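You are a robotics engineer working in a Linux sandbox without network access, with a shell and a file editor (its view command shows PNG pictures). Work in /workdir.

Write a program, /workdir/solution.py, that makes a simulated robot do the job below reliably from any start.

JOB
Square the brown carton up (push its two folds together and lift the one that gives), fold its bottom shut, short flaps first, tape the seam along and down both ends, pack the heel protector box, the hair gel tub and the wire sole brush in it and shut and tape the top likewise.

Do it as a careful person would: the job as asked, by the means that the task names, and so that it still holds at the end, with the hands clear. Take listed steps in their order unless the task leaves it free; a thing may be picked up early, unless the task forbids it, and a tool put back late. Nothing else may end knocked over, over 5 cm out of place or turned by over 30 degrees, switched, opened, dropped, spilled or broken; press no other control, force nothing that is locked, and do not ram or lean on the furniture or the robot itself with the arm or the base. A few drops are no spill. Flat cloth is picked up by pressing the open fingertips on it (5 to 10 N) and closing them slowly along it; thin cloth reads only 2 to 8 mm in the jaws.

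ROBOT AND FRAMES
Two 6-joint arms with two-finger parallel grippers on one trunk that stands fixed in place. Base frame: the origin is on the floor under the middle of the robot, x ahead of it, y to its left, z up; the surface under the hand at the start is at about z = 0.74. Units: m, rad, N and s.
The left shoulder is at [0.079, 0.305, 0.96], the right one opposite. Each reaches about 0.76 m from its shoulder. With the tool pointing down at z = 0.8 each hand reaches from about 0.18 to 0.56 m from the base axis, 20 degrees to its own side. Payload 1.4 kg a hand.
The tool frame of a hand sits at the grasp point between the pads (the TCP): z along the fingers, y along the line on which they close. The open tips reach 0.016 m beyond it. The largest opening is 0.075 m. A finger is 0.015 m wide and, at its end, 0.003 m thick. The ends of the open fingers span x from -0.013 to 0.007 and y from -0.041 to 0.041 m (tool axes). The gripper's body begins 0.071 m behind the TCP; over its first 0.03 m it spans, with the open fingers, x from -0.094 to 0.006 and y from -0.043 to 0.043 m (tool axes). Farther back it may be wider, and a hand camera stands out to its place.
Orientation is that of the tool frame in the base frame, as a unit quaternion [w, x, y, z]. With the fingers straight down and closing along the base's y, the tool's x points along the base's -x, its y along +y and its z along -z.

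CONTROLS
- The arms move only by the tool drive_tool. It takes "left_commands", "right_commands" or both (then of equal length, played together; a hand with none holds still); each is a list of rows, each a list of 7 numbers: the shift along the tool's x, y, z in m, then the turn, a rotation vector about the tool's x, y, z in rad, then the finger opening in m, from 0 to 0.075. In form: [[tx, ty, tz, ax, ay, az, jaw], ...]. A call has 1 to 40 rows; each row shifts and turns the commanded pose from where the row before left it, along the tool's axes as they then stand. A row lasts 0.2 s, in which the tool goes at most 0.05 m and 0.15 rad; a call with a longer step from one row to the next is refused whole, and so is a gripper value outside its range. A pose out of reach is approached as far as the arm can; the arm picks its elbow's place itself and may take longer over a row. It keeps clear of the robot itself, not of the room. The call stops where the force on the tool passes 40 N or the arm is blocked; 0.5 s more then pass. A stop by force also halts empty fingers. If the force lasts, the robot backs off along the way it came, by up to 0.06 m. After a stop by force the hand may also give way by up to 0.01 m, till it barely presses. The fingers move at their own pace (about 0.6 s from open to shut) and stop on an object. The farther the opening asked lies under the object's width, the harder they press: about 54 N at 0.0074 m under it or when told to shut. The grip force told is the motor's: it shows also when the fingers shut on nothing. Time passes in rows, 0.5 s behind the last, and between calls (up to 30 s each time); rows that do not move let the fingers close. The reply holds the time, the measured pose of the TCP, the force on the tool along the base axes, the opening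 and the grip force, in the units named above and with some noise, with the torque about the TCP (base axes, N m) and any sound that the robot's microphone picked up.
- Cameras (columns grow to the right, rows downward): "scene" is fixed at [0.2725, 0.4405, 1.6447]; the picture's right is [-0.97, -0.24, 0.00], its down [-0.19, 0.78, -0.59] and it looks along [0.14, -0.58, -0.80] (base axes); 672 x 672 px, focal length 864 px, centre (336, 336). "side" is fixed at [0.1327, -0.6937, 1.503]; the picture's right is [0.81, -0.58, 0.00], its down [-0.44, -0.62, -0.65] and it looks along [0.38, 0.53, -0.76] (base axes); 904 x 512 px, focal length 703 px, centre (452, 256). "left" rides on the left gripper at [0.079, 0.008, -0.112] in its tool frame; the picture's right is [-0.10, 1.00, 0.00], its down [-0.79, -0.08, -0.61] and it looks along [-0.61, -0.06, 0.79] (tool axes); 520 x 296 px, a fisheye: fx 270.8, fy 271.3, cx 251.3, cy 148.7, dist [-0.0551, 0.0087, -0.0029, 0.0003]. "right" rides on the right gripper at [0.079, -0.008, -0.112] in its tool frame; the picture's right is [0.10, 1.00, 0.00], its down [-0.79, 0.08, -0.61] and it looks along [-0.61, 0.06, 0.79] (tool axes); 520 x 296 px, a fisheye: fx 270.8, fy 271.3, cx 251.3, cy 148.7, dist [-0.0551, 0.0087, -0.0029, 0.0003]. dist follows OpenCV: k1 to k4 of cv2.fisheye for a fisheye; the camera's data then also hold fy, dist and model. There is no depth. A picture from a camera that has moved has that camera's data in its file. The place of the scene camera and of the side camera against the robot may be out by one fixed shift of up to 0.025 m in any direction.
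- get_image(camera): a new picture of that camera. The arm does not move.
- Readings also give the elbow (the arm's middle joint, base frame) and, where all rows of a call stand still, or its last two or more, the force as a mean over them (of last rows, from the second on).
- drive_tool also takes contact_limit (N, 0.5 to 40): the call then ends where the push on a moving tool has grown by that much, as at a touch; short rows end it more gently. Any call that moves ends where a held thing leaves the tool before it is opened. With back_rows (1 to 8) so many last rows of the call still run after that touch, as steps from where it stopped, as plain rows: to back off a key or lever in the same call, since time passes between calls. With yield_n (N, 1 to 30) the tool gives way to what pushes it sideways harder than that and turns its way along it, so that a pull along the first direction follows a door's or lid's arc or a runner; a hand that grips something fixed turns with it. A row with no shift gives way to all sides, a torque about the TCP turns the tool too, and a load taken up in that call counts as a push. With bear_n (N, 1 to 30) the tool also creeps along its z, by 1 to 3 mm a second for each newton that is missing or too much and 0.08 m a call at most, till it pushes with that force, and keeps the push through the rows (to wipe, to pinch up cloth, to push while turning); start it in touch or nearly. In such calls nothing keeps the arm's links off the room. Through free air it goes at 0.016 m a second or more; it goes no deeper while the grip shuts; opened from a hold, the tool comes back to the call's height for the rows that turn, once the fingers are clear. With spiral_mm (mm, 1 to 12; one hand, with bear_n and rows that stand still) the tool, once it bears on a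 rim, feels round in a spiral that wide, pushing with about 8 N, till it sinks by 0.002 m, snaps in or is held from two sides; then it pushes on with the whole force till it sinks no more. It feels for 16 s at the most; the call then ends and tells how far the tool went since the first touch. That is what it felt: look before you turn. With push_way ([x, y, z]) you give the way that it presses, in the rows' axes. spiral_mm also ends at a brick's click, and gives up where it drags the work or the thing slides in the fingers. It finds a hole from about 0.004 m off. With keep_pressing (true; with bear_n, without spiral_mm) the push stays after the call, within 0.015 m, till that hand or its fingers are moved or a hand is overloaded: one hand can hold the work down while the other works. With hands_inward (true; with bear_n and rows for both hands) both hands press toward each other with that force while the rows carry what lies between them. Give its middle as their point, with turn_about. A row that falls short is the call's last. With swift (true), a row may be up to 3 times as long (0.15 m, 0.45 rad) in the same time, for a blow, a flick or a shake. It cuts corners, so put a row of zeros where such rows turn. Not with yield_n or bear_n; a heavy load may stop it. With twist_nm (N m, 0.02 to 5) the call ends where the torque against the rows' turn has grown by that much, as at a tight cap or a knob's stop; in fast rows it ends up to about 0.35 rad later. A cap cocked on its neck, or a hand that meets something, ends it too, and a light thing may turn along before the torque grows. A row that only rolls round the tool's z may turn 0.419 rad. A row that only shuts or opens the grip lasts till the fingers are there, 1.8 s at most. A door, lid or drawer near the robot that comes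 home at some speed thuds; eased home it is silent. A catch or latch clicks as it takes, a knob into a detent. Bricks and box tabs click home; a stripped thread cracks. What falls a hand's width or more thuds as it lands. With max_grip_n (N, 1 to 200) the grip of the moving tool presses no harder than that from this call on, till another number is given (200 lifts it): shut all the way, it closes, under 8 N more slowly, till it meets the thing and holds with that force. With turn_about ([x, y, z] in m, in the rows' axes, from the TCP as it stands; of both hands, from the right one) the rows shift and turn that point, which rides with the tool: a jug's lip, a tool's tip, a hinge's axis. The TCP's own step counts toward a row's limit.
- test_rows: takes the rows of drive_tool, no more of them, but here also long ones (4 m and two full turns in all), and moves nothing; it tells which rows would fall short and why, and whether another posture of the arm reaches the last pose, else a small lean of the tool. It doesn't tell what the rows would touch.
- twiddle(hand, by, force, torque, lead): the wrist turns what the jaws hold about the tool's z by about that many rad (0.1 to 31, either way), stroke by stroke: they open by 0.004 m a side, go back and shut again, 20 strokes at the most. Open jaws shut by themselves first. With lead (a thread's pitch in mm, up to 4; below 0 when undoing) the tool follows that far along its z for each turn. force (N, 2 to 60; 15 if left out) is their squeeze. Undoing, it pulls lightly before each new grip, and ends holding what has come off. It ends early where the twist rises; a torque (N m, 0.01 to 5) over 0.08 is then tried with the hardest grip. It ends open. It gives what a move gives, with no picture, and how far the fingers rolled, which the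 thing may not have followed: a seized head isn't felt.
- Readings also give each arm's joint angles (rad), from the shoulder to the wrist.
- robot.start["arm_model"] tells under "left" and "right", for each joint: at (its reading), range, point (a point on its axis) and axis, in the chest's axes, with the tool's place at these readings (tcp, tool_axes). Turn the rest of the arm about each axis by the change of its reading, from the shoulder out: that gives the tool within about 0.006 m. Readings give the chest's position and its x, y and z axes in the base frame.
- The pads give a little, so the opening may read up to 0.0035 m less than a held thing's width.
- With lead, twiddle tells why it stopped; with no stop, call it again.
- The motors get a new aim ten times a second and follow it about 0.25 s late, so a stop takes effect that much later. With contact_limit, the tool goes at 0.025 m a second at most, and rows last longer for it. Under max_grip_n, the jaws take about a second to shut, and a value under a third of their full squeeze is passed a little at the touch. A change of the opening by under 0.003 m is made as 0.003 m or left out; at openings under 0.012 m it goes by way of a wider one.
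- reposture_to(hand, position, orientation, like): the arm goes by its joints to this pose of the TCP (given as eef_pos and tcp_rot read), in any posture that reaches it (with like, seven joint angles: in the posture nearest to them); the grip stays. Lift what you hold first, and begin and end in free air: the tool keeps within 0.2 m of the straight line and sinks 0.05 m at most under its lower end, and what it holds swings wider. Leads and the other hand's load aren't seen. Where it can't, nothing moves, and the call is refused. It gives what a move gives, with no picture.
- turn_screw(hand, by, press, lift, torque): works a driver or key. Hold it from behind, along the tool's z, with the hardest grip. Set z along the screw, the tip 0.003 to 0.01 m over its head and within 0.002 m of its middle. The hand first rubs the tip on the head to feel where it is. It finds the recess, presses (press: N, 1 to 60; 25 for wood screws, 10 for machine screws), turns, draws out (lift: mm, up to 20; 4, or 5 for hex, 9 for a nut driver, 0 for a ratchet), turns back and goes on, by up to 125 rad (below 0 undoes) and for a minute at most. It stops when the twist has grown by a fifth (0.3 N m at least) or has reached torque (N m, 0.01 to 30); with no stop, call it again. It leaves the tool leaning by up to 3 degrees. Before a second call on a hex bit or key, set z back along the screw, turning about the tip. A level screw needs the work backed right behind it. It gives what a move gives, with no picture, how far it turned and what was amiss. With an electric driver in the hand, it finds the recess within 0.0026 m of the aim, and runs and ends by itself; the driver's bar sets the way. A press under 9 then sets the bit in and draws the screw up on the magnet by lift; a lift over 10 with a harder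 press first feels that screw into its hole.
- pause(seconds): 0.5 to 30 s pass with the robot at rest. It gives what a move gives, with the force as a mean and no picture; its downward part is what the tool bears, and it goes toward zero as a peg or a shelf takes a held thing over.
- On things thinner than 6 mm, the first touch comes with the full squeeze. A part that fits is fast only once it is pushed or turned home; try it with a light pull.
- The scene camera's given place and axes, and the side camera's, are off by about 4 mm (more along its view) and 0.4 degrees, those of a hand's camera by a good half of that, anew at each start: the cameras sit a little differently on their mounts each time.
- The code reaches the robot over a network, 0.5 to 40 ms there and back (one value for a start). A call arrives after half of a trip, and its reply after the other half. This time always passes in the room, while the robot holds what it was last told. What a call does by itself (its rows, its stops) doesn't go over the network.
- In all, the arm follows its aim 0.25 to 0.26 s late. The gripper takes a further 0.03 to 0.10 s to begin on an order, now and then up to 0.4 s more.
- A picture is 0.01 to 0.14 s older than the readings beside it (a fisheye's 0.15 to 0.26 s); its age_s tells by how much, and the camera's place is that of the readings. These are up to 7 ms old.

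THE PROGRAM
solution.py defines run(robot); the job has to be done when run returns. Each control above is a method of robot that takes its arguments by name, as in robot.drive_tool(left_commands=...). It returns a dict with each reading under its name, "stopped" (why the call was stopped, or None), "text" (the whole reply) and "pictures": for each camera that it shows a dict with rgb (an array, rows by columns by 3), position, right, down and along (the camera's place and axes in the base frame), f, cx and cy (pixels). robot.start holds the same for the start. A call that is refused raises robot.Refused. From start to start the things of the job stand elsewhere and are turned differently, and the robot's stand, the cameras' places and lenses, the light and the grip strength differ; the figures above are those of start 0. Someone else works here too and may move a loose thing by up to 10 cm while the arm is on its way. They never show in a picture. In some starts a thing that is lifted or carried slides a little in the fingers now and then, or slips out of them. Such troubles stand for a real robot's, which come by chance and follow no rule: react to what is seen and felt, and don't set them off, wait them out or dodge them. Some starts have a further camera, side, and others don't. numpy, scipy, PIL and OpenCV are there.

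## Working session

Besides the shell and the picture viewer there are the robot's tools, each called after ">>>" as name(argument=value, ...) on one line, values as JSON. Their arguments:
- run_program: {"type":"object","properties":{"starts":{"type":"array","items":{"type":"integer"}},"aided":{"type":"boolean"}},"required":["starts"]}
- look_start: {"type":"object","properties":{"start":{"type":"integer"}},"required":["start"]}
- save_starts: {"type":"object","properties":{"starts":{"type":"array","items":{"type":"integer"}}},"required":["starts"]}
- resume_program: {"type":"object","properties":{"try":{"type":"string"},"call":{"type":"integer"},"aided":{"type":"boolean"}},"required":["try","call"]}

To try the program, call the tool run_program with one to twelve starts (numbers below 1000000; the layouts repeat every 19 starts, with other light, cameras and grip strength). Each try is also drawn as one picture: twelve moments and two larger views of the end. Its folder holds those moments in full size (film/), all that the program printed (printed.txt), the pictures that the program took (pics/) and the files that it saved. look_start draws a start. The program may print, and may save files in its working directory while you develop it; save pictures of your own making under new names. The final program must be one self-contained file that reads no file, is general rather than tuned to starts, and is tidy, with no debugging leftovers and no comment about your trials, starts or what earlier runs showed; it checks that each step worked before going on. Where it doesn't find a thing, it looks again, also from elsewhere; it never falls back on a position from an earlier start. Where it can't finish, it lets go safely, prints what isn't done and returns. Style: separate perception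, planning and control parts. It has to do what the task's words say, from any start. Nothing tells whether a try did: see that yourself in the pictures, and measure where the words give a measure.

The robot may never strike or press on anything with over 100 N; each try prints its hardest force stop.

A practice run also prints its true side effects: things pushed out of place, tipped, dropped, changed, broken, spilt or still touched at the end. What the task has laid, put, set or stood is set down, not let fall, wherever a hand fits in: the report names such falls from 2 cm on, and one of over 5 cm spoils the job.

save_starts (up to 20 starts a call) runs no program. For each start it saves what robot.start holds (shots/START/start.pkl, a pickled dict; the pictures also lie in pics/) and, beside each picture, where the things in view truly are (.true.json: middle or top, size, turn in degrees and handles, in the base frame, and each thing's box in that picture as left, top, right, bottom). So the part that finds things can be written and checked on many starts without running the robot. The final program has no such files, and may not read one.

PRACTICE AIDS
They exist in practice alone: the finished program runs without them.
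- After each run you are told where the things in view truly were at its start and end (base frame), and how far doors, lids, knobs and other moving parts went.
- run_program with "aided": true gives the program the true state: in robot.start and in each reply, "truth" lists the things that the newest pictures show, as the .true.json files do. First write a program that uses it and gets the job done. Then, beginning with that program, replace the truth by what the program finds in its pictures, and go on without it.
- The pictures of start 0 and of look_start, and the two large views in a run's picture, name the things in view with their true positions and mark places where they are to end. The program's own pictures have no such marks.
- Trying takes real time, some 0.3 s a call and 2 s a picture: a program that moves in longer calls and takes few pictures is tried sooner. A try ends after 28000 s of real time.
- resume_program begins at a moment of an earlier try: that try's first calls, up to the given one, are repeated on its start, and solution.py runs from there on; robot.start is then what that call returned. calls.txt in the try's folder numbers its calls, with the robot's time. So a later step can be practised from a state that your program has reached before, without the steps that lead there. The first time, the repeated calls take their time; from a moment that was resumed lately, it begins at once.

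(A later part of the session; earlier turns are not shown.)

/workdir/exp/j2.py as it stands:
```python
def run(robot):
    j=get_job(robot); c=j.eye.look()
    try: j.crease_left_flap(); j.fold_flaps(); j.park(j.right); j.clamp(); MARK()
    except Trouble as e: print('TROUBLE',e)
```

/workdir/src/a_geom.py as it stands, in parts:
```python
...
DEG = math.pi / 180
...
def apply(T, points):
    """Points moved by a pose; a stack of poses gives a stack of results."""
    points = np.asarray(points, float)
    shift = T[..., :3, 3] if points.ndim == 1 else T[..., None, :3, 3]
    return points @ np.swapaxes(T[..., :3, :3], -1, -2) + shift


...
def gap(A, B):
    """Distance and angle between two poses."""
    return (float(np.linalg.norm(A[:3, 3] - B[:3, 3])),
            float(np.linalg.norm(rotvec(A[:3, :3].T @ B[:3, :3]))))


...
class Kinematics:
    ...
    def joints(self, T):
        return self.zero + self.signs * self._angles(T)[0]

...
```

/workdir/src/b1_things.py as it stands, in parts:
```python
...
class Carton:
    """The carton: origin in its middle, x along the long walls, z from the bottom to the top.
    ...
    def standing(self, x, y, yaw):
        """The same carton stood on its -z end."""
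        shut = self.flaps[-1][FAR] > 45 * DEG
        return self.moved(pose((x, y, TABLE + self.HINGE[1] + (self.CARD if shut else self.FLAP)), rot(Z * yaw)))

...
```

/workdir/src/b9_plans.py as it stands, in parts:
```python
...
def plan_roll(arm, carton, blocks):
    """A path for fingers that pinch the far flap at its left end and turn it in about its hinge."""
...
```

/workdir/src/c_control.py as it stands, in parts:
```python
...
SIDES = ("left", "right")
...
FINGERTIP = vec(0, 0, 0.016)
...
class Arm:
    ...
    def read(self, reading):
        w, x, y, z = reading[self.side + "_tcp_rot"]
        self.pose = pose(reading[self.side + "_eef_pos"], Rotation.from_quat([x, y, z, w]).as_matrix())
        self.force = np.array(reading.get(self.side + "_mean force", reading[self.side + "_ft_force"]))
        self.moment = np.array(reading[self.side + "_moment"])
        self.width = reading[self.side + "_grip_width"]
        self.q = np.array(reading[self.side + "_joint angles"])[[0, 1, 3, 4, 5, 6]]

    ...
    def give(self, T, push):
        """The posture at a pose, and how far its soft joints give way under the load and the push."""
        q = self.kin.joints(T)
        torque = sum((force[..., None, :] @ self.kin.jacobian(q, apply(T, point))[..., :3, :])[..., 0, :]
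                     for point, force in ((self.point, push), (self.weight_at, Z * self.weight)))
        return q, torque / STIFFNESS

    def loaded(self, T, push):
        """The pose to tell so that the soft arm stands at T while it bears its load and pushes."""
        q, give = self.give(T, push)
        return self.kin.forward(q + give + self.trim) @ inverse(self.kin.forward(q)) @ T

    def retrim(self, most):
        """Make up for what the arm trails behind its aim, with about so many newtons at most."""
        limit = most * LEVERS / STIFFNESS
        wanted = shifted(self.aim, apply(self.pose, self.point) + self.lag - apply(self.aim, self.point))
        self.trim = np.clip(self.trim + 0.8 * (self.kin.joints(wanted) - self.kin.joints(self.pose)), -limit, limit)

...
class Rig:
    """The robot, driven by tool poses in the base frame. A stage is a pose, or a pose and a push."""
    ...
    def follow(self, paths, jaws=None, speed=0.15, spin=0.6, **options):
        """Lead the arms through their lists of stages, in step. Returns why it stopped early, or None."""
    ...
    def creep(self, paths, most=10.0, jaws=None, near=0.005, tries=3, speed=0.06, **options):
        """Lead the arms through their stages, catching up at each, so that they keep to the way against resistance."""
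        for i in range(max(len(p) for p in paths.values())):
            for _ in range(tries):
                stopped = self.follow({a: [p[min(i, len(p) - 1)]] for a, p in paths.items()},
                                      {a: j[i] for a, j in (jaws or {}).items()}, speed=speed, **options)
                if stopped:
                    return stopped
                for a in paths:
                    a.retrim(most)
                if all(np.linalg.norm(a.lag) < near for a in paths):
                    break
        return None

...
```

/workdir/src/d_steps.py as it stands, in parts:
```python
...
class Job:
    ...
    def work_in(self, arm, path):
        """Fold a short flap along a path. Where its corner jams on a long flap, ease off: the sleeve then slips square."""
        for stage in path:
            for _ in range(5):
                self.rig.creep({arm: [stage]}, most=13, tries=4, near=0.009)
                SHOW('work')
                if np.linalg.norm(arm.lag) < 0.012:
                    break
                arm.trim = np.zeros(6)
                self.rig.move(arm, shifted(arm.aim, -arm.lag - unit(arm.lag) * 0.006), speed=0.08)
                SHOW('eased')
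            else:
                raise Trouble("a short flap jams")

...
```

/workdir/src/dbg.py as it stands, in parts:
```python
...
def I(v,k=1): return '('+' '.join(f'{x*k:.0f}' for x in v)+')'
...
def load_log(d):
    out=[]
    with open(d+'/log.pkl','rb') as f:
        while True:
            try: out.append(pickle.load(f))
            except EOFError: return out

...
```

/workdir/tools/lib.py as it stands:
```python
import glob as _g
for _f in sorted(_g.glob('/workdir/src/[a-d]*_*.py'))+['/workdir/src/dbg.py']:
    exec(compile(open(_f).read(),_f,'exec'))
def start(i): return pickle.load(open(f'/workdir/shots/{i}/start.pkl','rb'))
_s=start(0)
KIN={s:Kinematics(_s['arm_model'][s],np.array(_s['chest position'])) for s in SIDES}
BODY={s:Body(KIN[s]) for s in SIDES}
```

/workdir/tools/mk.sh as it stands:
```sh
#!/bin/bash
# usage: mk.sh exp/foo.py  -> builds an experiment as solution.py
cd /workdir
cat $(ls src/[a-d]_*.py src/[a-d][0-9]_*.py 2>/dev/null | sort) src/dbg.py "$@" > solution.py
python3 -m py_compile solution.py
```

>>> resume_program(try="058_start0", call=97, aided=true)

```text
start 0: the program ran to its end; ended at 140 s after 63 calls; force stops 0; side effects: carton left bottom is still touched; carton right bottom is still touched; picture: runs/059_start0/film.png
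truly, at the start (base frame, m): brown carton middle [0.43, -0.27, 0.742], turned -58.0 degrees; heel protector box middle [0.326, 0.103, 0.764], turned -165.0 degrees; brown carton inside top [0.394, -0.292, 0.808], turned -58.0 degrees; hair gel tub middle [0.406, 0.044, 0.766], turned -168.0 degrees; wire sole brush middle [0.383, -0.042, 0.761], turned -171.0 degrees; brown carton front bottom flap middle [0.361, -0.312, 0.742], turned to 0.0 degrees (shut 90.0, open 0.0); brown carton left bottom flap middle [0.346, -0.28, 0.748], turned to 0.0 degrees (shut 90.0, open 0.0); brown carton back bottom flap middle [0.429, -0.423, 0.75], turned to 0.0 degrees (shut 90.0, open 0.0); brown carton left wall middle [0.412, -0.24, 0.748], turned to 2.0 degrees (shut 90.0, open 0.0); brown carton back wall middle [0.498, -0.381, 0.75], turned to 178.0 degrees (shut 90.0, open 0.0); brown carton left top flap middle [0.478, -0.199, 0.748], turned to 0.0 degrees (shut 90.0, open 0.0); brown carton front top flap middle [0.499, -0.227, 0.742], turned to 0.0 degrees (shut 90.0, open 0.0); brown carton back top flap middle [0.567, -0.338, 0.75], turned to 0.0 degrees (shut 90.0, open 0.0); red tape gun middle [0.46, -0.673, 0.769], turned 5.0 degrees; goods board middle [0.366, 0.038, 0.744], turned -168.0 degrees; carton leaflet middle [0.785, -0.317, 0.873], turned -107.0 degrees
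truly, at the end (base frame, m): brown carton middle [0.344, -0.276, 0.854], turned -50.0 degrees; heel protector box middle [0.326, 0.103, 0.764], turned -165.0 degrees; brown carton inside top [0.395, -0.233, 0.896], turned -50.0 degrees; hair gel tub middle [0.406, 0.044, 0.766], turned -168.0 degrees; wire sole brush middle [0.379, -0.013, 0.761], turned -175.0 degrees; brown carton right bottom flap middle [0.449, -0.297, 0.923], turned to 42.7 degrees (shut 90.0, open 0.0); brown carton left bottom flap middle [0.351, -0.183, 0.911], turned to 68.1 degrees (shut 90.0, open 0.0); brown carton back bottom flap middle [0.453, -0.197, 0.935], turned to -1.5 degrees (shut 90.0, open 0.0); brown carton right wall middle [0.463, -0.315, 0.854], turned to 86.3 degrees (shut 90.0, open 0.0); brown carton left wall middle [0.333, -0.158, 0.854], turned to 86.3 degrees (shut 90.0, open 0.0); brown carton front bottom flap middle [0.343, -0.276, 0.935], turned to -1.7 degrees (shut 90.0, open 0.0); brown carton back wall middle [0.452, -0.197, 0.854], turned to 93.7 degrees (shut 90.0, open 0.0); brown carton right top flap middle [0.463, -0.315, 0.777], turned to -0.0 degrees (shut 90.0, open 0.0); brown carton left top flap middle [0.333, -0.158, 0.777], turned to 1.1 degrees (shut 90.0, open 0.0); brown carton back top flap middle [0.451, -0.198, 0.773], turned to 2.5 degrees (shut 90.0, open 0.0); brown carton front top flap middle [0.344, -0.276, 0.773], turned to 0.3 degrees (shut 90.0, open 0.0)
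truly, parts that move: brown carton front bottom flap turns from 90 (shut) to 0 (open) degrees: 0 at the start, -8.4 to 0 on the way, -1.7 at the end; brown carton left bottom flap turns from 90 (shut) to 0 (open) degrees: 0 at the start, 0 to 73.9 on the way, 68.1 at the end; brown carton back bottom flap turns from 90 (shut) to 0 (open) degrees: 0 at the start, -3 to 1 on the way, -1.5 at the end; brown carton left wall turns from 90 (shut) to 0 (open) degrees: 2 at the start, 2 to 86.3 on the way, 86.3 at the end; brown carton back wall turns from 90 (shut) to 0 (open) degrees: 178 at the start, 93.7 to 178 on the way, 93.7 at the end; brown carton left top flap turns from 90 (shut) to 0 (open) degrees: 0 at the start, 0 to 1.2 on the way, 1.1 at the end; brown carton front top flap turns from 90 (shut) to 0 (open) degrees: 0 at the start, 0 to 1.5 on the way, 0.3 at the end; brown carton back top flap turns from 90 (shut) to 0 (open) degrees: 0 at the start, -0.3 to 2.9 on the way, 2.5 at the end
resume at [88.      0.4269 -0.1425  0.9872  0.2397 -0.5483  0.9977] nearest 0.0015620499351813898
[braced] c(392 -229 854) yaw-46 z(0 0 100) sk7 +(41 -2 0 0) -(-0 2 1 0) L(3 -3 1)(2 -2 0) R(1 4 1)(-1 1 7)
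MARK  t 99.7 call 109
(0.31, 0.0041, 0.0041)
[work] c(392 -229 854) yaw-47 z(0 0 100) sk7 +(41 -2 0 0) -(-0 2 1 0) L(-1 0 1)(-2 2 1) R(1 5 1)(-1 -0 4)
[work] c(392 -233 854) yaw-47 z(0 0 100) sk7 +(41 -3 15 0) -(-0 0 1 0) L(-1 -0 -1)(-3 4 -0) R(1 1 1)(1 -1 4)
[work] c(392 -234 854) yaw-47 z(0 0 100) sk7 +(41 -3 31 -1) -(-0 0 1 0) L(-1 -1 6)(-4 6 1) R(1 0 1)(-0 -2 2)
[work] c(392 -235 854) yaw-47 z(0 0 100) sk7 +(42 -3 48 -4) -(-0 -0 1 0) L(0 -2 6)(-4 6 2) R(1 -1 1)(1 -2 3)
[work] c(394 -239 855) yaw-49 z(1 1 100) sk7 +(42 -2 61 -7) -(-0 -0 1 0) L(3 -5 10)(-4 5 8) R(2 -5 1)(0 -4 2)
[work] c(396 -240 854) yaw-49 z(1 0 100) sk5 +(43 -2 74 -8) -(-0 2 1 0) L(5 -6 12)(-3 4 12) R(1 -6 0)(1 -4 2)
[eased] c(398 -238 854) yaw-50 z(0 0 100) sk4 +(43 -2 66 -2) -(-0 3 1 0) L(-1 1 8)(-3 3 2) R(1 -5 1)(0 -2 5)
[work] c(397 -237 854) yaw-50 z(0 0 100) sk4 +(43 -2 71 -3) -(-0 3 1 0) L(6 -8 17)(-1 2 5) R(1 -5 0)(-0 -3 3)
[eased] c(398 -237 854) yaw-50 z(0 0 100) sk4 +(43 -2 65 -2) -(-0 3 1 0) L(-2 3 3)(-4 5 1) R(1 -5 0)(0 -2 3)
[work] c(398 -237 854) yaw-50 z(0 0 100) sk4 +(43 -2 71 -3) -(-0 3 1 0) L(5 -8 17)(-2 3 6) R(1 -5 0)(1 -2 3)
[eased] c(398 -237 854) yaw-50 z(0 0 100) sk4 +(43 -2 66 -2) -(-0 3 1 0) L(-1 1 3)(-2 5 0) R(1 -5 0)(-0 -2 3)
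[work] c(398 -237 854) yaw-50 z(0 0 100) sk4 +(43 -2 70 -2) -(-0 3 1 0) L(6 -9 19)(2 -3 7) R(1 -5 0)(-0 -2 2)
[eased] c(398 -237 854) yaw-50 z(0 0 100) sk4 +(43 -2 65 -2) -(-0 3 1 0) L(-1 -0 4)(-6 8 -0) R(1 -5 0)(-0 -2 3)
[work] c(398 -237 854) yaw-50 z(0 0 100) sk4 +(43 -2 71 -2) -(-0 3 1 0) L(5 -7 16)(2 -2 6) R(1 -5 0)(0 -3 4)
[eased] c(398 -237 854) yaw-50 z(0 0 100) sk4 +(43 -2 68 -2) -(-0 2 1 0) L(-2 2 1)(-4 6 1) R(1 -4 0)(-1 -2 3)
TROUBLE a short flap jams
```

```bash
cd /workdir && cat > tmp/t.py <<'E'
exec(open('/workdir/tools/lib.py').read())
lg=load_log('runs/059_start0')
tip=lambda T: apply(T,FINGERTIP)
for e in lg[-14:]:
    l=e['left']; print(e['t'],'told-aim',I(tip(l['told'])-tip(l['aim']),1000),'pose-aim',I(tip(l['pose'])-tip(l['aim']),1000),'F',I(l['F']),'M',I(l['M'],100),'dq',I((KIN['left'].joints(l['told'])-l['q'])/DEG),'z',I(l['pose'][:3,2],100),e['stop'])
E
python3 tmp/t.py; tail -22 runs/059_start0/calls.txt | cut -c1-90
```

```text
125.3 told-aim (-5 7 -17) pose-aim (6 -8 20) F (-0 1 5) M (6 0 2) dq (-0 2 1 3 -0 0) z (3 -79 -61) None
126.3 told-aim (-10 15 -33) pose-aim (6 -8 19) F (-3 3 5) M (-10 -14 3) dq (-0 2 2 5 -0 1) z (3 -79 -61) None
127.2 told-aim (-16 23 -46) pose-aim (5 -8 17) F (-2 3 6) M (-11 -7 -6) dq (-0 3 2 7 -0 2) z (3 -79 -61) None
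128.7 told-aim (-0 0 0) pose-aim (-1 1 3) F (-2 5 0) M (-5 -2 -4) dq (-0 1 -0 -0 -0 -0) z (1 -76 -65) None
129.9 told-aim (-0 0 0) pose-aim (6 -10 22) F (1 -2 3) M (6 1 10) dq (-0 1 1 2 -0 0) z (4 -79 -61) None
130.8 told-aim (-5 9 -17) pose-aim (5 -10 21) F (0 1 2) M (-5 0 3) dq (-0 2 1 4 -0 1) z (3 -80 -60) None
131.7 told-aim (-10 18 -33) pose-aim (6 -9 20) F (1 -2 5) M (0 -7 -7) dq (-0 2 2 6 -0 1) z (3 -79 -61) None
132.6 told-aim (-16 26 -47) pose-aim (6 -9 19) F (2 -3 7) M (-2 -7 3) dq (-0 3 2 8 0 1) z (3 -80 -61) None
134.3 told-aim (0 0 0) pose-aim (-1 -0 4) F (-6 8 -0) M (-9 -8 -7) dq (-0 1 -0 -0 0 -0) z (1 -76 -64) None
135.5 told-aim (-0 0 0) pose-aim (7 -12 24) F (1 -0 4) M (5 7 3) dq (-0 1 1 3 -0 -0) z (4 -80 -60) None
136.4 told-aim (-6 11 -19) pose-aim (7 -12 22) F (2 -2 6) M (-2 2 -2) dq (-0 1 2 5 -0 1) z (4 -80 -60) None
137.3 told-aim (-13 22 -35) pose-aim (8 -10 21) F (3 -3 4) M (-7 -8 1) dq (-0 2 2 8 -0 1) z (4 -80 -60) None
138.2 told-aim (-21 32 -49) pose-aim (5 -7 16) F (2 -2 6) M (-13 -16 -3) dq (-0 2 2 9 0 2) z (3 -79 -61) None
140.0 told-aim (0 0 -0) pose-aim (-2 2 1) F (-4 6 1) M (-3 -2 -2) dq (-0 0 -0 -1 0 0) z (1 -76 -65) None
139 123.3 s get_image
140 124.4 s drive_tool
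141 125.3 s drive_tool
142 126.3 s drive_tool
143 127.2 s drive_tool
144 127.2 s get_image
145 128.7 s drive_tool
146 128.7 s get_image
147 129.9 s drive_tool
148 130.8 s drive_tool
149 131.7 s drive_tool
150 132.6 s drive_tool
151 132.6 s get_image
152 134.3 s drive_tool
153 134.4 s get_image
154 135.5 s drive_tool
155 136.4 s drive_tool
156 137.3 s drive_tool
157 138.2 s drive_tool
158 138.2 s get_image
159 140.0 s drive_tool
160 140.0 s get_image
```

```bash
cd /workdir && python3 - <<'E'
s=open('src/c_control.py').read()
s=s.replace('''    def retrim(self, most):
''','''    def retrim(self, most, gain=0.8):
''').replace("self.trim + 0.8 * (self.kin.joints(wanted)","self.trim + gain * (self.kin.joints(wanted)")
s=s.replace('''            for _ in range(tries):
                stopped = self.follow({a: [p[min(i, len(p) - 1)]] for a, p in paths.items()},
                                      {a: j[i] for a, j in (jaws or {}).items()}, speed=speed, **options)
                if stopped:
                    return stopped
                for a in paths:
                    a.retrim(most)
                if all(np.linalg.norm(a.lag) < near for a in paths):
                    break
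''','''            lags = dict.fromkeys(paths, np.inf)
            for _ in range(tries):
                stopped = self.follow({a: [p[min(i, len(p) - 1)]] for a, p in paths.items()},
                                      {a: j[i] for a, j in (jaws or {}).items()}, speed=speed, **options)
                if stopped:
                    return stopped
                for a in paths:
                    stuck = np.linalg.norm(a.lag) > max(0.7 * lags[a], 0.01)
                    a.retrim(most, 2.0 if stuck else 0.8)
                    lags[a] = np.linalg.norm(a.lag)
                if max(lags.values()) < near:
                    break
''')
open('src/c_control.py','w').write(s)
s=open('src/d_steps.py').read()
s=s.replace("most=13, tries=4, near=0.009","most=14, tries=5, near=0.01")
open('src/d_steps.py','w').write(s)
E
tools/mk.sh exp/j2.py
```

```text
(no output)
```

>>> resume_program(try="059_start0", call=97, aided=true)

```text
start 0: the program ran to its end; ended at 241 s after 155 calls; force stops 0; side effects: carton back bottom is still touched; picture: runs/060_start0/film.png
truly, at the start (base frame, m): brown carton middle [0.43, -0.27, 0.742], turned -58.0 degrees; heel protector box middle [0.326, 0.103, 0.764], turned -165.0 degrees; brown carton inside top [0.394, -0.292, 0.808], turned -58.0 degrees; hair gel tub middle [0.406, 0.044, 0.766], turned -168.0 degrees; wire sole brush middle [0.383, -0.042, 0.761], turned -171.0 degrees; brown carton front bottom flap middle [0.361, -0.312, 0.742], turned to 0.0 degrees (shut 90.0, open 0.0); brown carton left bottom flap middle [0.346, -0.28, 0.748], turned to 0.0 degrees (shut 90.0, open 0.0); brown carton back bottom flap middle [0.429, -0.423, 0.75], turned to 0.0 degrees (shut 90.0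, open 0.0); brown carton left wall middle [0.412, -0.24, 0.748], turned to 2.0 degrees (shut 90.0, open 0.0); brown carton back wall middle [0.498, -0.381, 0.75], turned to 178.0 degrees (shut 90.0, open 0.0); brown carton left top flap middle [0.478, -0.199, 0.748], turned to 0.0 degrees (shut 90.0, open 0.0); brown carton front top flap middle [0.499, -0.227, 0.742], turned to 0.0 degrees (shut 90.0, open 0.0); brown carton back top flap middle [0.567, -0.338, 0.75], turned to 0.0 degrees (shut 90.0, open 0.0); red tape gun middle [0.46, -0.673, 0.769], turned 5.0 degrees; goods board middle [0.366, 0.038, 0.744], turned -168.0 degrees; carton leaflet middle [0.785, -0.317, 0.873], turned -107.0 degrees
truly, at the end (base frame, m): brown carton middle [0.36, -0.298, 0.854], turned -29.0 degrees; heel protector box middle [0.326, 0.103, 0.764], turned -165.0 degrees; brown carton inside top [0.392, -0.239, 0.896], turned -29.0 degrees; hair gel tub middle [0.406, 0.044, 0.766], turned -168.0 degrees; wire sole brush middle [0.379, -0.013, 0.761], turned -175.0 degrees; brown carton left bottom flap middle [0.331, -0.206, 0.9], turned to 86.4 degrees (shut 90.0, open 0.0); brown carton back bottom flap middle [0.411, -0.2, 0.926], turned to 44.2 degrees (shut 90.0, open 0.0); brown carton left wall middle [0.302, -0.19, 0.854], turned to 90.5 degrees (shut 90.0, open 0.0); brown carton back wall middle [0.423, -0.18, 0.854], turned to 89.5 degrees (shut 90.0, open 0.0); brown carton front bottom flap middle [0.362, -0.294, 0.935], turned to 8.2 degrees (shut 90.0, open 0.0); brown carton right bottom flap middle [0.451, -0.272, 0.901], turned to 85.3 degrees (shut 90.0, open 0.0); brown carton left top flap middle [0.302, -0.19, 0.776], turned to 1.1 degrees (shut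 90.0, open 0.0); brown carton back top flap middle [0.423, -0.179, 0.773], turned to -1.5 degrees (shut 90.0, open 0.0); brown carton right wall middle [0.481, -0.287, 0.854], turned to 90.5 degrees (shut 90.0, open 0.0); brown carton front top flap middle [0.358, -0.301, 0.773], turned to -6.3 degrees (shut 90.0, open 0.0); brown carton right top flap middle [0.481, -0.287, 0.776], turned to -0.0 degrees (shut 90.0, open 0.0)
truly, parts that move: brown carton front bottom flap turns from 90 (shut) to 0 (open) degrees: 0 at the start, -8.7 to 24.4 on the way, 8.2 at the end; brown carton left bottom flap turns from 90 (shut) to 0 (open) degrees: 0 at the start, 0 to 132.8 on the way, 86.4 at the end; brown carton back bottom flap turns from 90 (shut) to 0 (open) degrees: 0 at the start, -4 to 77.9 on the way, 44.2 at the end; brown carton left wall turns from 90 (shut) to 0 (open) degrees: 2 at the start, 2 to 91.4 on the way, 90.5 at the end; brown carton back wall turns from 90 (shut) to 0 (open) degrees: 178 at the start, 88.6 to 178 on the way, 89.5 at the end; brown carton left top flap turns from 90 (shut) to 0 (open) degrees: 0 at the start, 0 to 1.3 on the way, 1.1 at the end; brown carton front top flap turns from 90 (shut) to 0 (open) degrees: 0 at the start, -24.3 to 1.9 on the way, -6.3 at the end; brown carton back top flap turns from 90 (shut) to 0 (open) degrees: 0 at the start, -1.5 to 3.8 on the way, -1.5 at the end
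s now the measured one>[roll] c(428 -247 861) yaw-48 z(-7 -3 100) sk3 +(106 21 73 -1) -(-0 -1 1 -1) L(0 0 0)(-0 2 3) R(-2 5 7)(-1 -0 0)
  <stopped in row 11 (left hand): the arm was blocked; the commanded pose is now the measured one>[roll] c(441 -243 870) yaw-43 z(-17 -10 98) sk3 +(107 25 76 -1) -(-0 -1 1 -2) L(0 0 0)(1 1 2) R(5 4 14)(-3 0 1)
[R off] c(445 -243 876) yaw-43 z(-26 -18 95) sk3 +(107 27 77 -2) -(-0 -1 1 -1) L(-3 -6 7)(-2 -0 1) R(-3 4 3)(-4 1 -3)
[rolled] c(436 -228 860) yaw-42 z(-6 -4 100) sk-1 +(88 78 92 -1) -(-0 1 1 0) L(2 17 4)(-4 2 15) R(-3 2 4)(-2 0 -2)
MARK  t 190.8 call 191
(0.35, 0.0264, 0.0415)
[near] c(436 -227 861) yaw-42 z(-7 -4 100) sk-1 +(88 78 92 3) -(-0 1 1 -1) L(3 17 4)(-3 2 14) R(-2 -2 -2)(0 0 -1)
[near] c(440 -222 860) yaw-41 z(-6 -4 100) sk-1 +(88 78 94 5) -(-0 1 1 -3) L(5 21 3)(-2 2 13) R(-2 -3 -2)(-6 -3 -2)
[near] c(443 -217 859) yaw-40 z(-5 -3 100) sk-1 +(88 78 96 7) -(-0 1 1 -6) L(7 25 2)(-1 2 14) R(-2 -4 0)(-6 -3 2)
[near] c(448 -211 857) yaw-38 z(-3 -3 100) sk-1 +(88 77 96 9) -(-0 1 1 -10) L(9 29 1)(-2 4 16) R(0 -3 3)(-8 -2 -1)
[near] c(451 -205 856) yaw-37 z(-3 -3 100) sk-1 +(88 77 96 11) -(-0 1 1 -13) L(12 34 0)(-2 6 15) R(2 -2 3)(-1 -4 3)
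[near] c(455 -199 854) yaw-36 z(-3 -3 100) sk-1 +(88 77 96 14) -(-0 1 1 -18) L(15 39 -1)(-2 7 16) R(4 0 4)(-4 -4 5)
[near] c(458 -195 853) yaw-36 z(-3 -4 100) sk-1 +(88 78 96 18) -(-0 1 1 -22) L(17 43 -2)(-2 7 16) R(3 2 3)(-2 -4 7)
[near] c(459 -193 853) yaw-35 z(-3 -4 100) sk-1 +(88 78 96 24) -(-0 1 1 -24) L(18 44 -3)(-1 7 15) R(-0 1 1)(-6 -6 5)
[let go] c(404 -201 854) yaw-30 z(0 -0 100) sk-1 +(85 46 87 8) -(-0 0 1 -6) L(0 7 -14)(2 -3 -2) R(-2 -1 4)(1 1 -1)
MARK  t 216.3 call 225
[clamp] c(403 -207 854) yaw-29 z(-0 -0 100) sk-1 +(85 43 87 8) -(-0 0 1 -6) L(3 -3 6)(3 -9 0) R(2 -1 -3)(-1 1 -1)
[clamp] c(403 -207 854) yaw-29 z(-0 -0 100) sk-1 +(85 45 87 8) -(-0 0 1 -6) L(4 -3 8)(-1 1 1) R(2 -1 -3)(-0 3 -1)
[clamp] c(401 -213 854) yaw-28 z(-0 -0 100) sk-1 +(86 53 88 8) -(-0 0 1 -6) L(4 -3 7)(2 -1 5) R(2 -1 -3)(-0 1 -0)
[clamp] c(396 -222 854) yaw-26 z(-0 -0 100) sk-1 +(86 58 88 8) -(-0 -1 1 -6) L(1 3 2)(0 1 8) R(2 -1 -3)(-2 1 -1)
  <stopped in row 1 (left hand): the held thing left the tool; the commanded pose is now the measured one>[clamp] c(391 -239 854) yaw-28 z(-0 -0 100) sk-0 +(84 37 86 8) -(-0 -2 1 -6) L(0 0 0)(-0 1 -0) R(2 -1 -3)(0 -0 1)
[clamp] c(391 -239 854) yaw-28 z(0 0 100) sk-0 +(85 44 86 8) -(-0 -2 1 -6) L(3 -5 15)(-5 8 12) R(2 -1 -3)(-0 0 -1)
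MARK  t 241.4 call 252
```

```bash
cd /workdir && grep -v "^\[near\|^\[clamp" runs/060_start0/printed.txt | sed 's/-(.*) L/L/' | cut -c1-170 | head -42
```

```text
resume at [88.      0.4269 -0.1425  0.9872  0.2397 -0.5483  0.9977] nearest 0.0015620499351813898
[braced] c(390 -229 854) yaw-46 z(0 0 100) sk8 +(40 -3 0 0) L(3 -4 1)(1 -2 1) R(1 5 0)(0 -0 4)
MARK  t 99.5 call 109
(0.31, 0.0042, 0.0042)
[work] c(390 -229 854) yaw-46 z(0 0 100) sk8 +(40 -3 0 0) L(-2 -0 1)(-1 1 1) R(1 5 -0)(-0 0 5)
[work] c(391 -234 854) yaw-46 z(0 0 100) sk8 +(41 -3 12 0) L(-4 2 -6)(-3 4 0) R(1 -0 -0)(-3 -1 1)
[work] c(392 -238 854) yaw-47 z(0 0 100) sk8 +(42 -4 27 -1) L(-2 0 3)(-4 6 1) R(1 -4 -1)(0 -2 1)
[work] c(392 -239 854) yaw-47 z(0 0 100) sk8 +(42 -4 44 -4) L(-2 0 5)(-7 8 4) R(1 -5 -1)(1 -4 0)
[work] c(394 -244 855) yaw-49 z(1 1 100) sk7 +(43 -3 61 -8) L(3 -4 7)(-4 5 9) R(1 -11 -1)(1 -4 1)
  <stopped in row 2 (left hand): the arm was blocked; the commanded pose is now the measured one>[work] c(399 -246 855) yaw-51 z(-1 1 100) sk4 +(43 -2 69 -2) L(0 0 0)(0 -
[crease] c(397 -246 854) yaw-52 z(0 0 100) sk3 +(17 -2 74 -2) L(7 -12 27)(-2 3 5) R(-3 -19 -2)(-1 1 2)
  <stopped in row 6 (left hand): the arm was blocked; the commanded pose is now the measured one>[crease] c(397 -246 854) yaw-53 z(0 0 100) sk3 +(17 -2 110 -2) L(0 0 0)(0
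[crease] c(397 -245 854) yaw-52 z(0 0 100) sk3 +(17 -2 133 -2) L(5 -6 13)(0 -0 5) R(-3 -18 -2)(0 0 1)
[creased] c(419 -247 854) yaw-53 z(0 0 100) sk4 +(18 -2 71 -1) L(-6 11 -21)(1 0 -2) R(9 -14 23)(-0 -1 -2)
MARK  t 131.4 call 146
  <stopped in row 4 (left hand): the arm was blocked; the commanded pose is now the measured one>[pinch] c(423 -248 856) yaw-51 z(-2 0 100) sk4 +(18 0 71 -1) L(0 0 0)(-0 
MARK  t 141.5 call 155
(0.21, -0.0034, -0.0007)
  <stopped in row 10 (left hand): the arm was blocked; the commanded pose is now the measured one>[short] c(427 -249 858) yaw-51 z(-4 -0 100) sk4 +(22 -1 71 -1) L(0 0 0)(
  <stopped in row 11 (left hand): the arm was blocked; the commanded pose is now the measured one>[short] c(426 -249 857) yaw-51 z(-3 -0 100) sk4 +(23 -0 71 -1) L(0 0 0)(
  <stopped in row 10 (left hand): the arm was blocked; the commanded pose is now the measured one>[short] c(425 -248 856) yaw-51 z(-1 0 100) sk4 +(29 0 71 -1) L(0 0 0)(-1
  <stopped in row 10 (left hand): the arm was blocked; the commanded pose is now the measured one>[short] c(424 -247 854) yaw-51 z(0 0 100) sk4 +(33 1 71 -1) L(0 0 0)(-1 
  <stopped in row 10 (left hand): the arm was blocked; the commanded pose is now the measured one>[short] c(426 -246 854) yaw-51 z(0 0 100) sk4 +(36 1 71 -1) L(0 0 0)(-1 
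  <stopped in row 10 (left hand): the arm was blocked; the commanded pose is now the measured one>[short] c(427 -246 854) yaw-50 z(0 0 100) sk3 +(58 1 71 -1) L(0 0 0)(0 -
  <stopped in row 10 (left hand): the arm was blocked; the commanded pose is now the measured one>[short] c(424 -248 854) yaw-52 z(0 0 100) sk2 +(72 1 71 -1) L(0 0 0)(-0 
  <stopped in row 10 (left hand): the arm was blocked; the commanded pose is now the measured one>[short] c(425 -248 854) yaw-51 z(-0 -0 100) sk2 +(95 1 71 -1) L(0 0 0)(1
  <stopped in row 10 (left hand): the arm was blocked; the commanded pose is now the measured one>[short] c(430 -249 856) yaw-51 z(-2 -0 100) sk2 +(109 1 79 -1) L(0 0 0)(
  <stopped in row 10 (left hand): the arm was blocked; the commanded pose is now the measured one>[roll] c(428 -248 857) yaw-50 z(-3 -0 100) sk3 +(106 14 72 -1) L(0 0 0)(
  <stopped in row 10 (left hand): the arm was blocked; the commanded pose is now the measured one>[roll] c(428 -247 861) yaw-48 z(-7 -3 100) sk3 +(106 21 73 -1) L(0 0 0)(
  <stopped in row 11 (left hand): the arm was blocked; the commanded pose is now the measured one>[roll] c(441 -243 870) yaw-43 z(-17 -10 98) sk3 +(107 25 76 -1) L(0 0 0)
[R off] c(445 -243 876) yaw-43 z(-26 -18 95) sk3 +(107 27 77 -2) L(-3 -6 7)(-2 -0 1) R(-3 4 3)(-4 1 -3)
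[rolled] c(436 -228 860) yaw-42 z(-6 -4 100) sk-1 +(88 78 92 -1) L(2 17 4)(-4 2 15) R(-3 2 4)(-2 0 -2)
MARK  t 190.8 call 191
(0.35, 0.0264, 0.0415)
[let go] c(404 -201 854) yaw-30 z(0 -0 100) sk-1 +(85 46 87 8) L(0 7 -14)(2 -3 -2) R(-2 -1 4)(1 1 -1)
MARK  t 216.3 call 225
  <stopped in row 1 (left hand): the held thing left the tool; the commanded pose is now the measured one>[clamp] c(391 -239 854) yaw-28 z(-0 -0 100) sk-0 +(84 37 86 8) L
MARK  t 241.4 call 252
```

View /workdir/runs/060_start0/film.png

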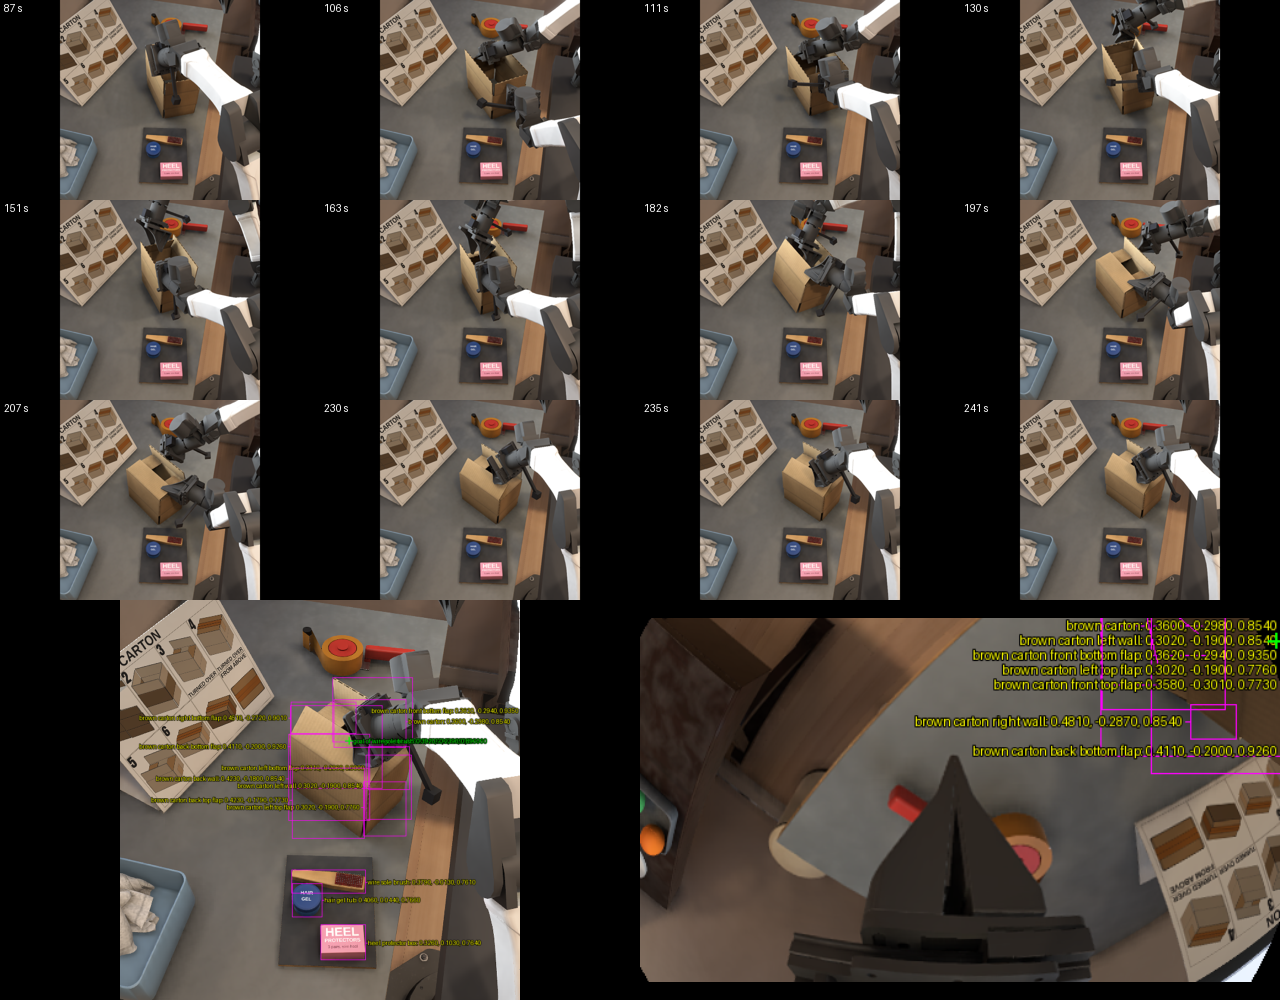

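```bash
cd /workdir && cat > tmp/t.py <<'E'
exec(open('/workdir/tools/lib.py').read())
import glob
rows=[]
for d in sorted(glob.glob('runs/0[2-6]*')):
    if not os.path.exists(d+'/log.pkl'): continue
    lg=load_log(d)
    for p,e in zip(lg,lg[1:]):
        for s in SIDES:
            l=e[s]
            if 'aim' not in l or e['stop']: continue
            dist,turn=gap(l['told'],l['pose']); dq=(KIN[s].joints(l['told'])-l['q'])/DEG
            mv=gap(p[s]['told'],l['told'])[0]
            rows.append((dist,turn/DEG,d[5:8],s,I(dq),I(l['F']),round(mv*1000),round(gap(p[s]['pose'],l['pose'])[0]*1000),round(e['t']-p['t'],1)))
rows.sort(reverse=True)
for r in rows[:25]: print(round(r[0]*1000),round(r[1]),*r[2:])
lg=load_log('runs/060_start0')
for p,e in zip(lg,lg[1:]):
    if e['stop'] and 'blocked' in e['stop']:
        l=p['left']; print('blocked; before',I([gap(l['told'],l['pose'])[0]],1000),e['stop'][:20],round(e['t']-p['t'],1))
print([e['left']['text'] for e in lg if e['stop']][0][:900])
E
python3 tmp/t.py
```

```text
143 37 054 right (5 7 6 18 -15 4) (1 -16 22) 14 1 0.9
142 36 054 right (5 6 6 18 -14 4) (2 -16 21) 0 3 3.0
138 34 054 right (5 7 6 17 -10 5) (5 -17 23) 41 14 1.3
132 29 047 right (7 3 3 9 -23 6) (1 -24 10) 20 19 0.9
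130 27 043 right (6 3 1 -13 -24 6) (-8 -24 13) 19 15 1.0
128 27 043 right (6 3 1 -13 -24 6) (-2 -22 16) 10 4 1.7
126 21 057 left (-0 7 4 8 -6 -1) (-4 7 18) 8 2 0.8
124 28 047 right (6 3 3 9 -22 6) (-5 -23 8) 16 8 1.8
121 19 057 left (-0 7 4 7 -6 -1) (-5 9 18) 21 2 0.9
119 22 046 left (7 -1 -1 -15 -15 4) (-8 29 5) 48 3 1.5
119 22 046 left (7 -0 -1 -15 -15 4) (-4 28 6) 0 0 1.0
118 22 046 left (7 -0 -1 -15 -15 4) (6 20 4) 0 0 0.7
117 27 043 right (6 1 1 8 -23 7) (-5 -24 -1) 10 11 0.7
117 26 043 right (6 1 1 9 -23 7) (-4 -25 -0) 8 9 0.7
117 26 043 right (6 1 2 8 -23 6) (-4 -24 -1) 41 4 1.5
116 21 045 left (7 0 -3 -13 -14 4) (-4 29 5) 46 3 1.4
116 21 045 left (7 1 -3 -13 -14 4) (6 19 3) 0 0 0.7
116 21 045 left (7 1 -3 -13 -14 4) (6 21 4) 0 0 0.7
116 21 045 left (7 1 -3 -14 -14 5) (4 23 4) 46 3 1.4
116 21 045 left (7 1 -3 -14 -14 5) (7 22 5) 0 0 0.7
115 21 045 left (7 1 -3 -13 -14 5) (6 19 4) 0 0 0.8
115 21 046 left (7 0 -2 -13 -14 4) (-7 29 7) 46 3 1.4
115 21 046 left (7 0 -2 -13 -14 4) (9 20 5) 0 1 0.7
114 25 043 right (5 3 0 -9 -23 6) (-5 -22 13) 31 24 1.1
114 21 046 left (7 0 -2 -13 -14 5) (-1 26 4) 46 3 1.3
blocked; before (105) stopped in row 2 (le 1.4
blocked; before (56) stopped in row 6 (le 2.2
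blocked; before (19) stopped in row 4 (le 1.8
blocked; before (2) stopped in row 10 (l 3.0
blocked; before (0) stopped in row 11 (l 3.3
blocked; before (0) stopped in row 10 (l 3.0
blocked; before (0) stopped in row 10 (l 3.0
blocked; before (0) stopped in row 10 (l 3.2
blocked; before (0) stopped in row 10 (l 3.0
blocked; before (0) stopped in row 10 (l 3.1
blocked; before (0) stopped in row 10 (l 3.0
blocked; before (0) stopped in row 10 (l 3.0
blocked; before (0) stopped in row 10 (l 3.1
blocked; before (0) stopped in row 10 (l 3.0
blocked; before (0) stopped in row 11 (l 3.2
time_s: 116.6
left_eef_pos: [0.3703, -0.1872, 0.9357]
left_tcp_rot: [0.451, 0.884, 0.115, -0.034]
left_ft_force: [0.1, -0.2, -0.1]
left_moment: [-0.09, -0.06, 0.04]
left_grip_width: 0.0
left_gripper_force: 37.4
left_joint angles: [0.946, 0.541, 0.0, 1.662, 0.086, 1.121, -1.73]
left_elbow: [0.1509, 0.1739, 1.1861]
right_eef_pos: [0.4654, -0.2842, 0.9366]
right_tcp_rot: [0.465, -0.392, 0.763, -0.219]
right_ft_force: [0.1, -1.7, -0.1]
right_moment: [0.03, 0.07, 0.04]
right_grip_width: 0.0027
right_gripper_force: 54.4
right_joint angles: [0.168, -0.054, 0.0, 2.501, -0.382, 1.689, -0.852]
right_elbow: [0.066, -0.2989, 1.2239]
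left joints allow a turn about the tool's z of: [0.175, -3.84]
chest position: [0.0001, 0.0001, 0.9598]
chest axes: [[1.0, 0.0, 0.0], [0.0, 1.0, 0.0], [0.0, 0.0, 1.0]]
stops so far: 1
stopped in row 2 (left hand): the arm was blocked; the commanded pose is now the measur
```

```bash
cd /workdir && cat > tmp/t.py <<'E'
exec(open('/workdir/tools/lib.py').read())
class Rb: start=start(0)
rig=Rig(Rb); L,R=rig.arms
c=Carton(np.eye(4),4*DEG).standing(0.419,-0.247,-53*DEG)
p=plan_roll(L,c,[])
T,push=p[2]; q,g=L.give(T,push); print(I(q/DEG),I(g/DEG),gap(L.loaded(T,push),T),I(T[:3,2],100))
lg=load_log('runs/060_start0')
for i,e in enumerate(lg):
    if 141<e['t']<160 or 112<e['t']<124:
        l=e['left']; print(e['t'],I(l['pose'][:3,3],1000),I(l['q']/DEG),'off',I(l['told'][:3,3]-l['pose'][:3,3],1000),I((L.kin.joints(l['told'])-l['q'])/DEG),I(l['F']),(e['stop'] or '')[:18])
import glob
for d in sorted(glob.glob('runs/0*')):
    t=open(d+'/printed.txt').read()
    if 'blocked' in t: print(d,t.count('blocked'),end='; ')
E
python3 tmp/t.py
```

```text
(50 29 108 -32 87 -1) (0 4 3 14 0 0) (0.12038762351975198, 0.36384551244992264) (58 -77 -26)
112.3 (364 -180 932) (54 30 96 7 64 -99) off (-1 15 -53) (-0 4 0 3 1 0) (-7 7 10) 
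113.2 (365 -181 929) (54 31 95 8 64 -99) off (-5 21 -62) (-0 5 1 3 1 1) (-6 8 12) 
114.3 (366 -181 925) (54 31 96 7 63 -99) off (-16 33 -81) (-0 5 2 6 2 1) (-6 8 12) 
115.2 (364 -181 924) (55 31 95 8 65 -99) off (-24 46 -91) (-0 5 2 9 2 2) (-2 3 12) 
116.6 (370 -187 936) (54 31 95 5 64 -99) off (0 0 0) (0 0 -0 -0 -0 0) (0 -0 -0) stopped in row 2 (
118.4 (370 -187 935) (54 31 95 5 64 -99) off (1 -1 1) (0 0 -0 -0 0 0) (-1 1 -1) 
119.7 (368 -186 932) (54 33 89 15 64 -99) off (-8 11 -31) (-0 2 1 2 0 1) (-1 1 4) 
120.8 (367 -187 928) (54 33 90 14 64 -99) off (-14 21 -50) (-0 3 1 5 -0 1) (-2 3 5) 
123.0 (369 -185 901) (54 37 85 19 63 -100) off (0 0 0) (0 0 -0 0 -0 -0) (0 -1 -0) stopped in row 6 (
143.4 (426 -144 950) (50 28 105 -23 87 0) off (1 -1 2) (-0 0 -0 -0 -0 0) (0 2 0) 
144.2 (426 -144 950) (49 28 105 -23 87 0) off (1 -1 2) (0 0 -0 -0 -0 0) (1 -0 1) 
144.9 (426 -144 950) (50 28 105 -23 87 0) off (1 -1 2) (-0 0 -0 -0 -0 0) (-0 0 1) 
147.9 (429 -146 953) (49 28 104 -23 87 0) off (0 0 0) (0 0 -0 0 -0 -0) (-0 -1 -0) stopped in row 10 
151.2 (428 -146 952) (49 28 104 -23 87 0) off (0 0 0) (0 -0 -0 0 0 0) (-1 0 1) stopped in row 11 
154.2 (428 -145 950) (49 28 104 -22 87 0) off (0 0 0) (0 0 0 -0 0 0) (-1 -1 0) stopped in row 10 
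157.2 (428 -144 949) (49 28 104 -22 87 0) off (0 0 0) (-0 -0 -0 0 0 0) (-1 0 2) stopped in row 10 
runs/027_start15 2; runs/028_start15 2; runs/054_start0 1; runs/057_start0 1; runs/060_start0 15; 
```

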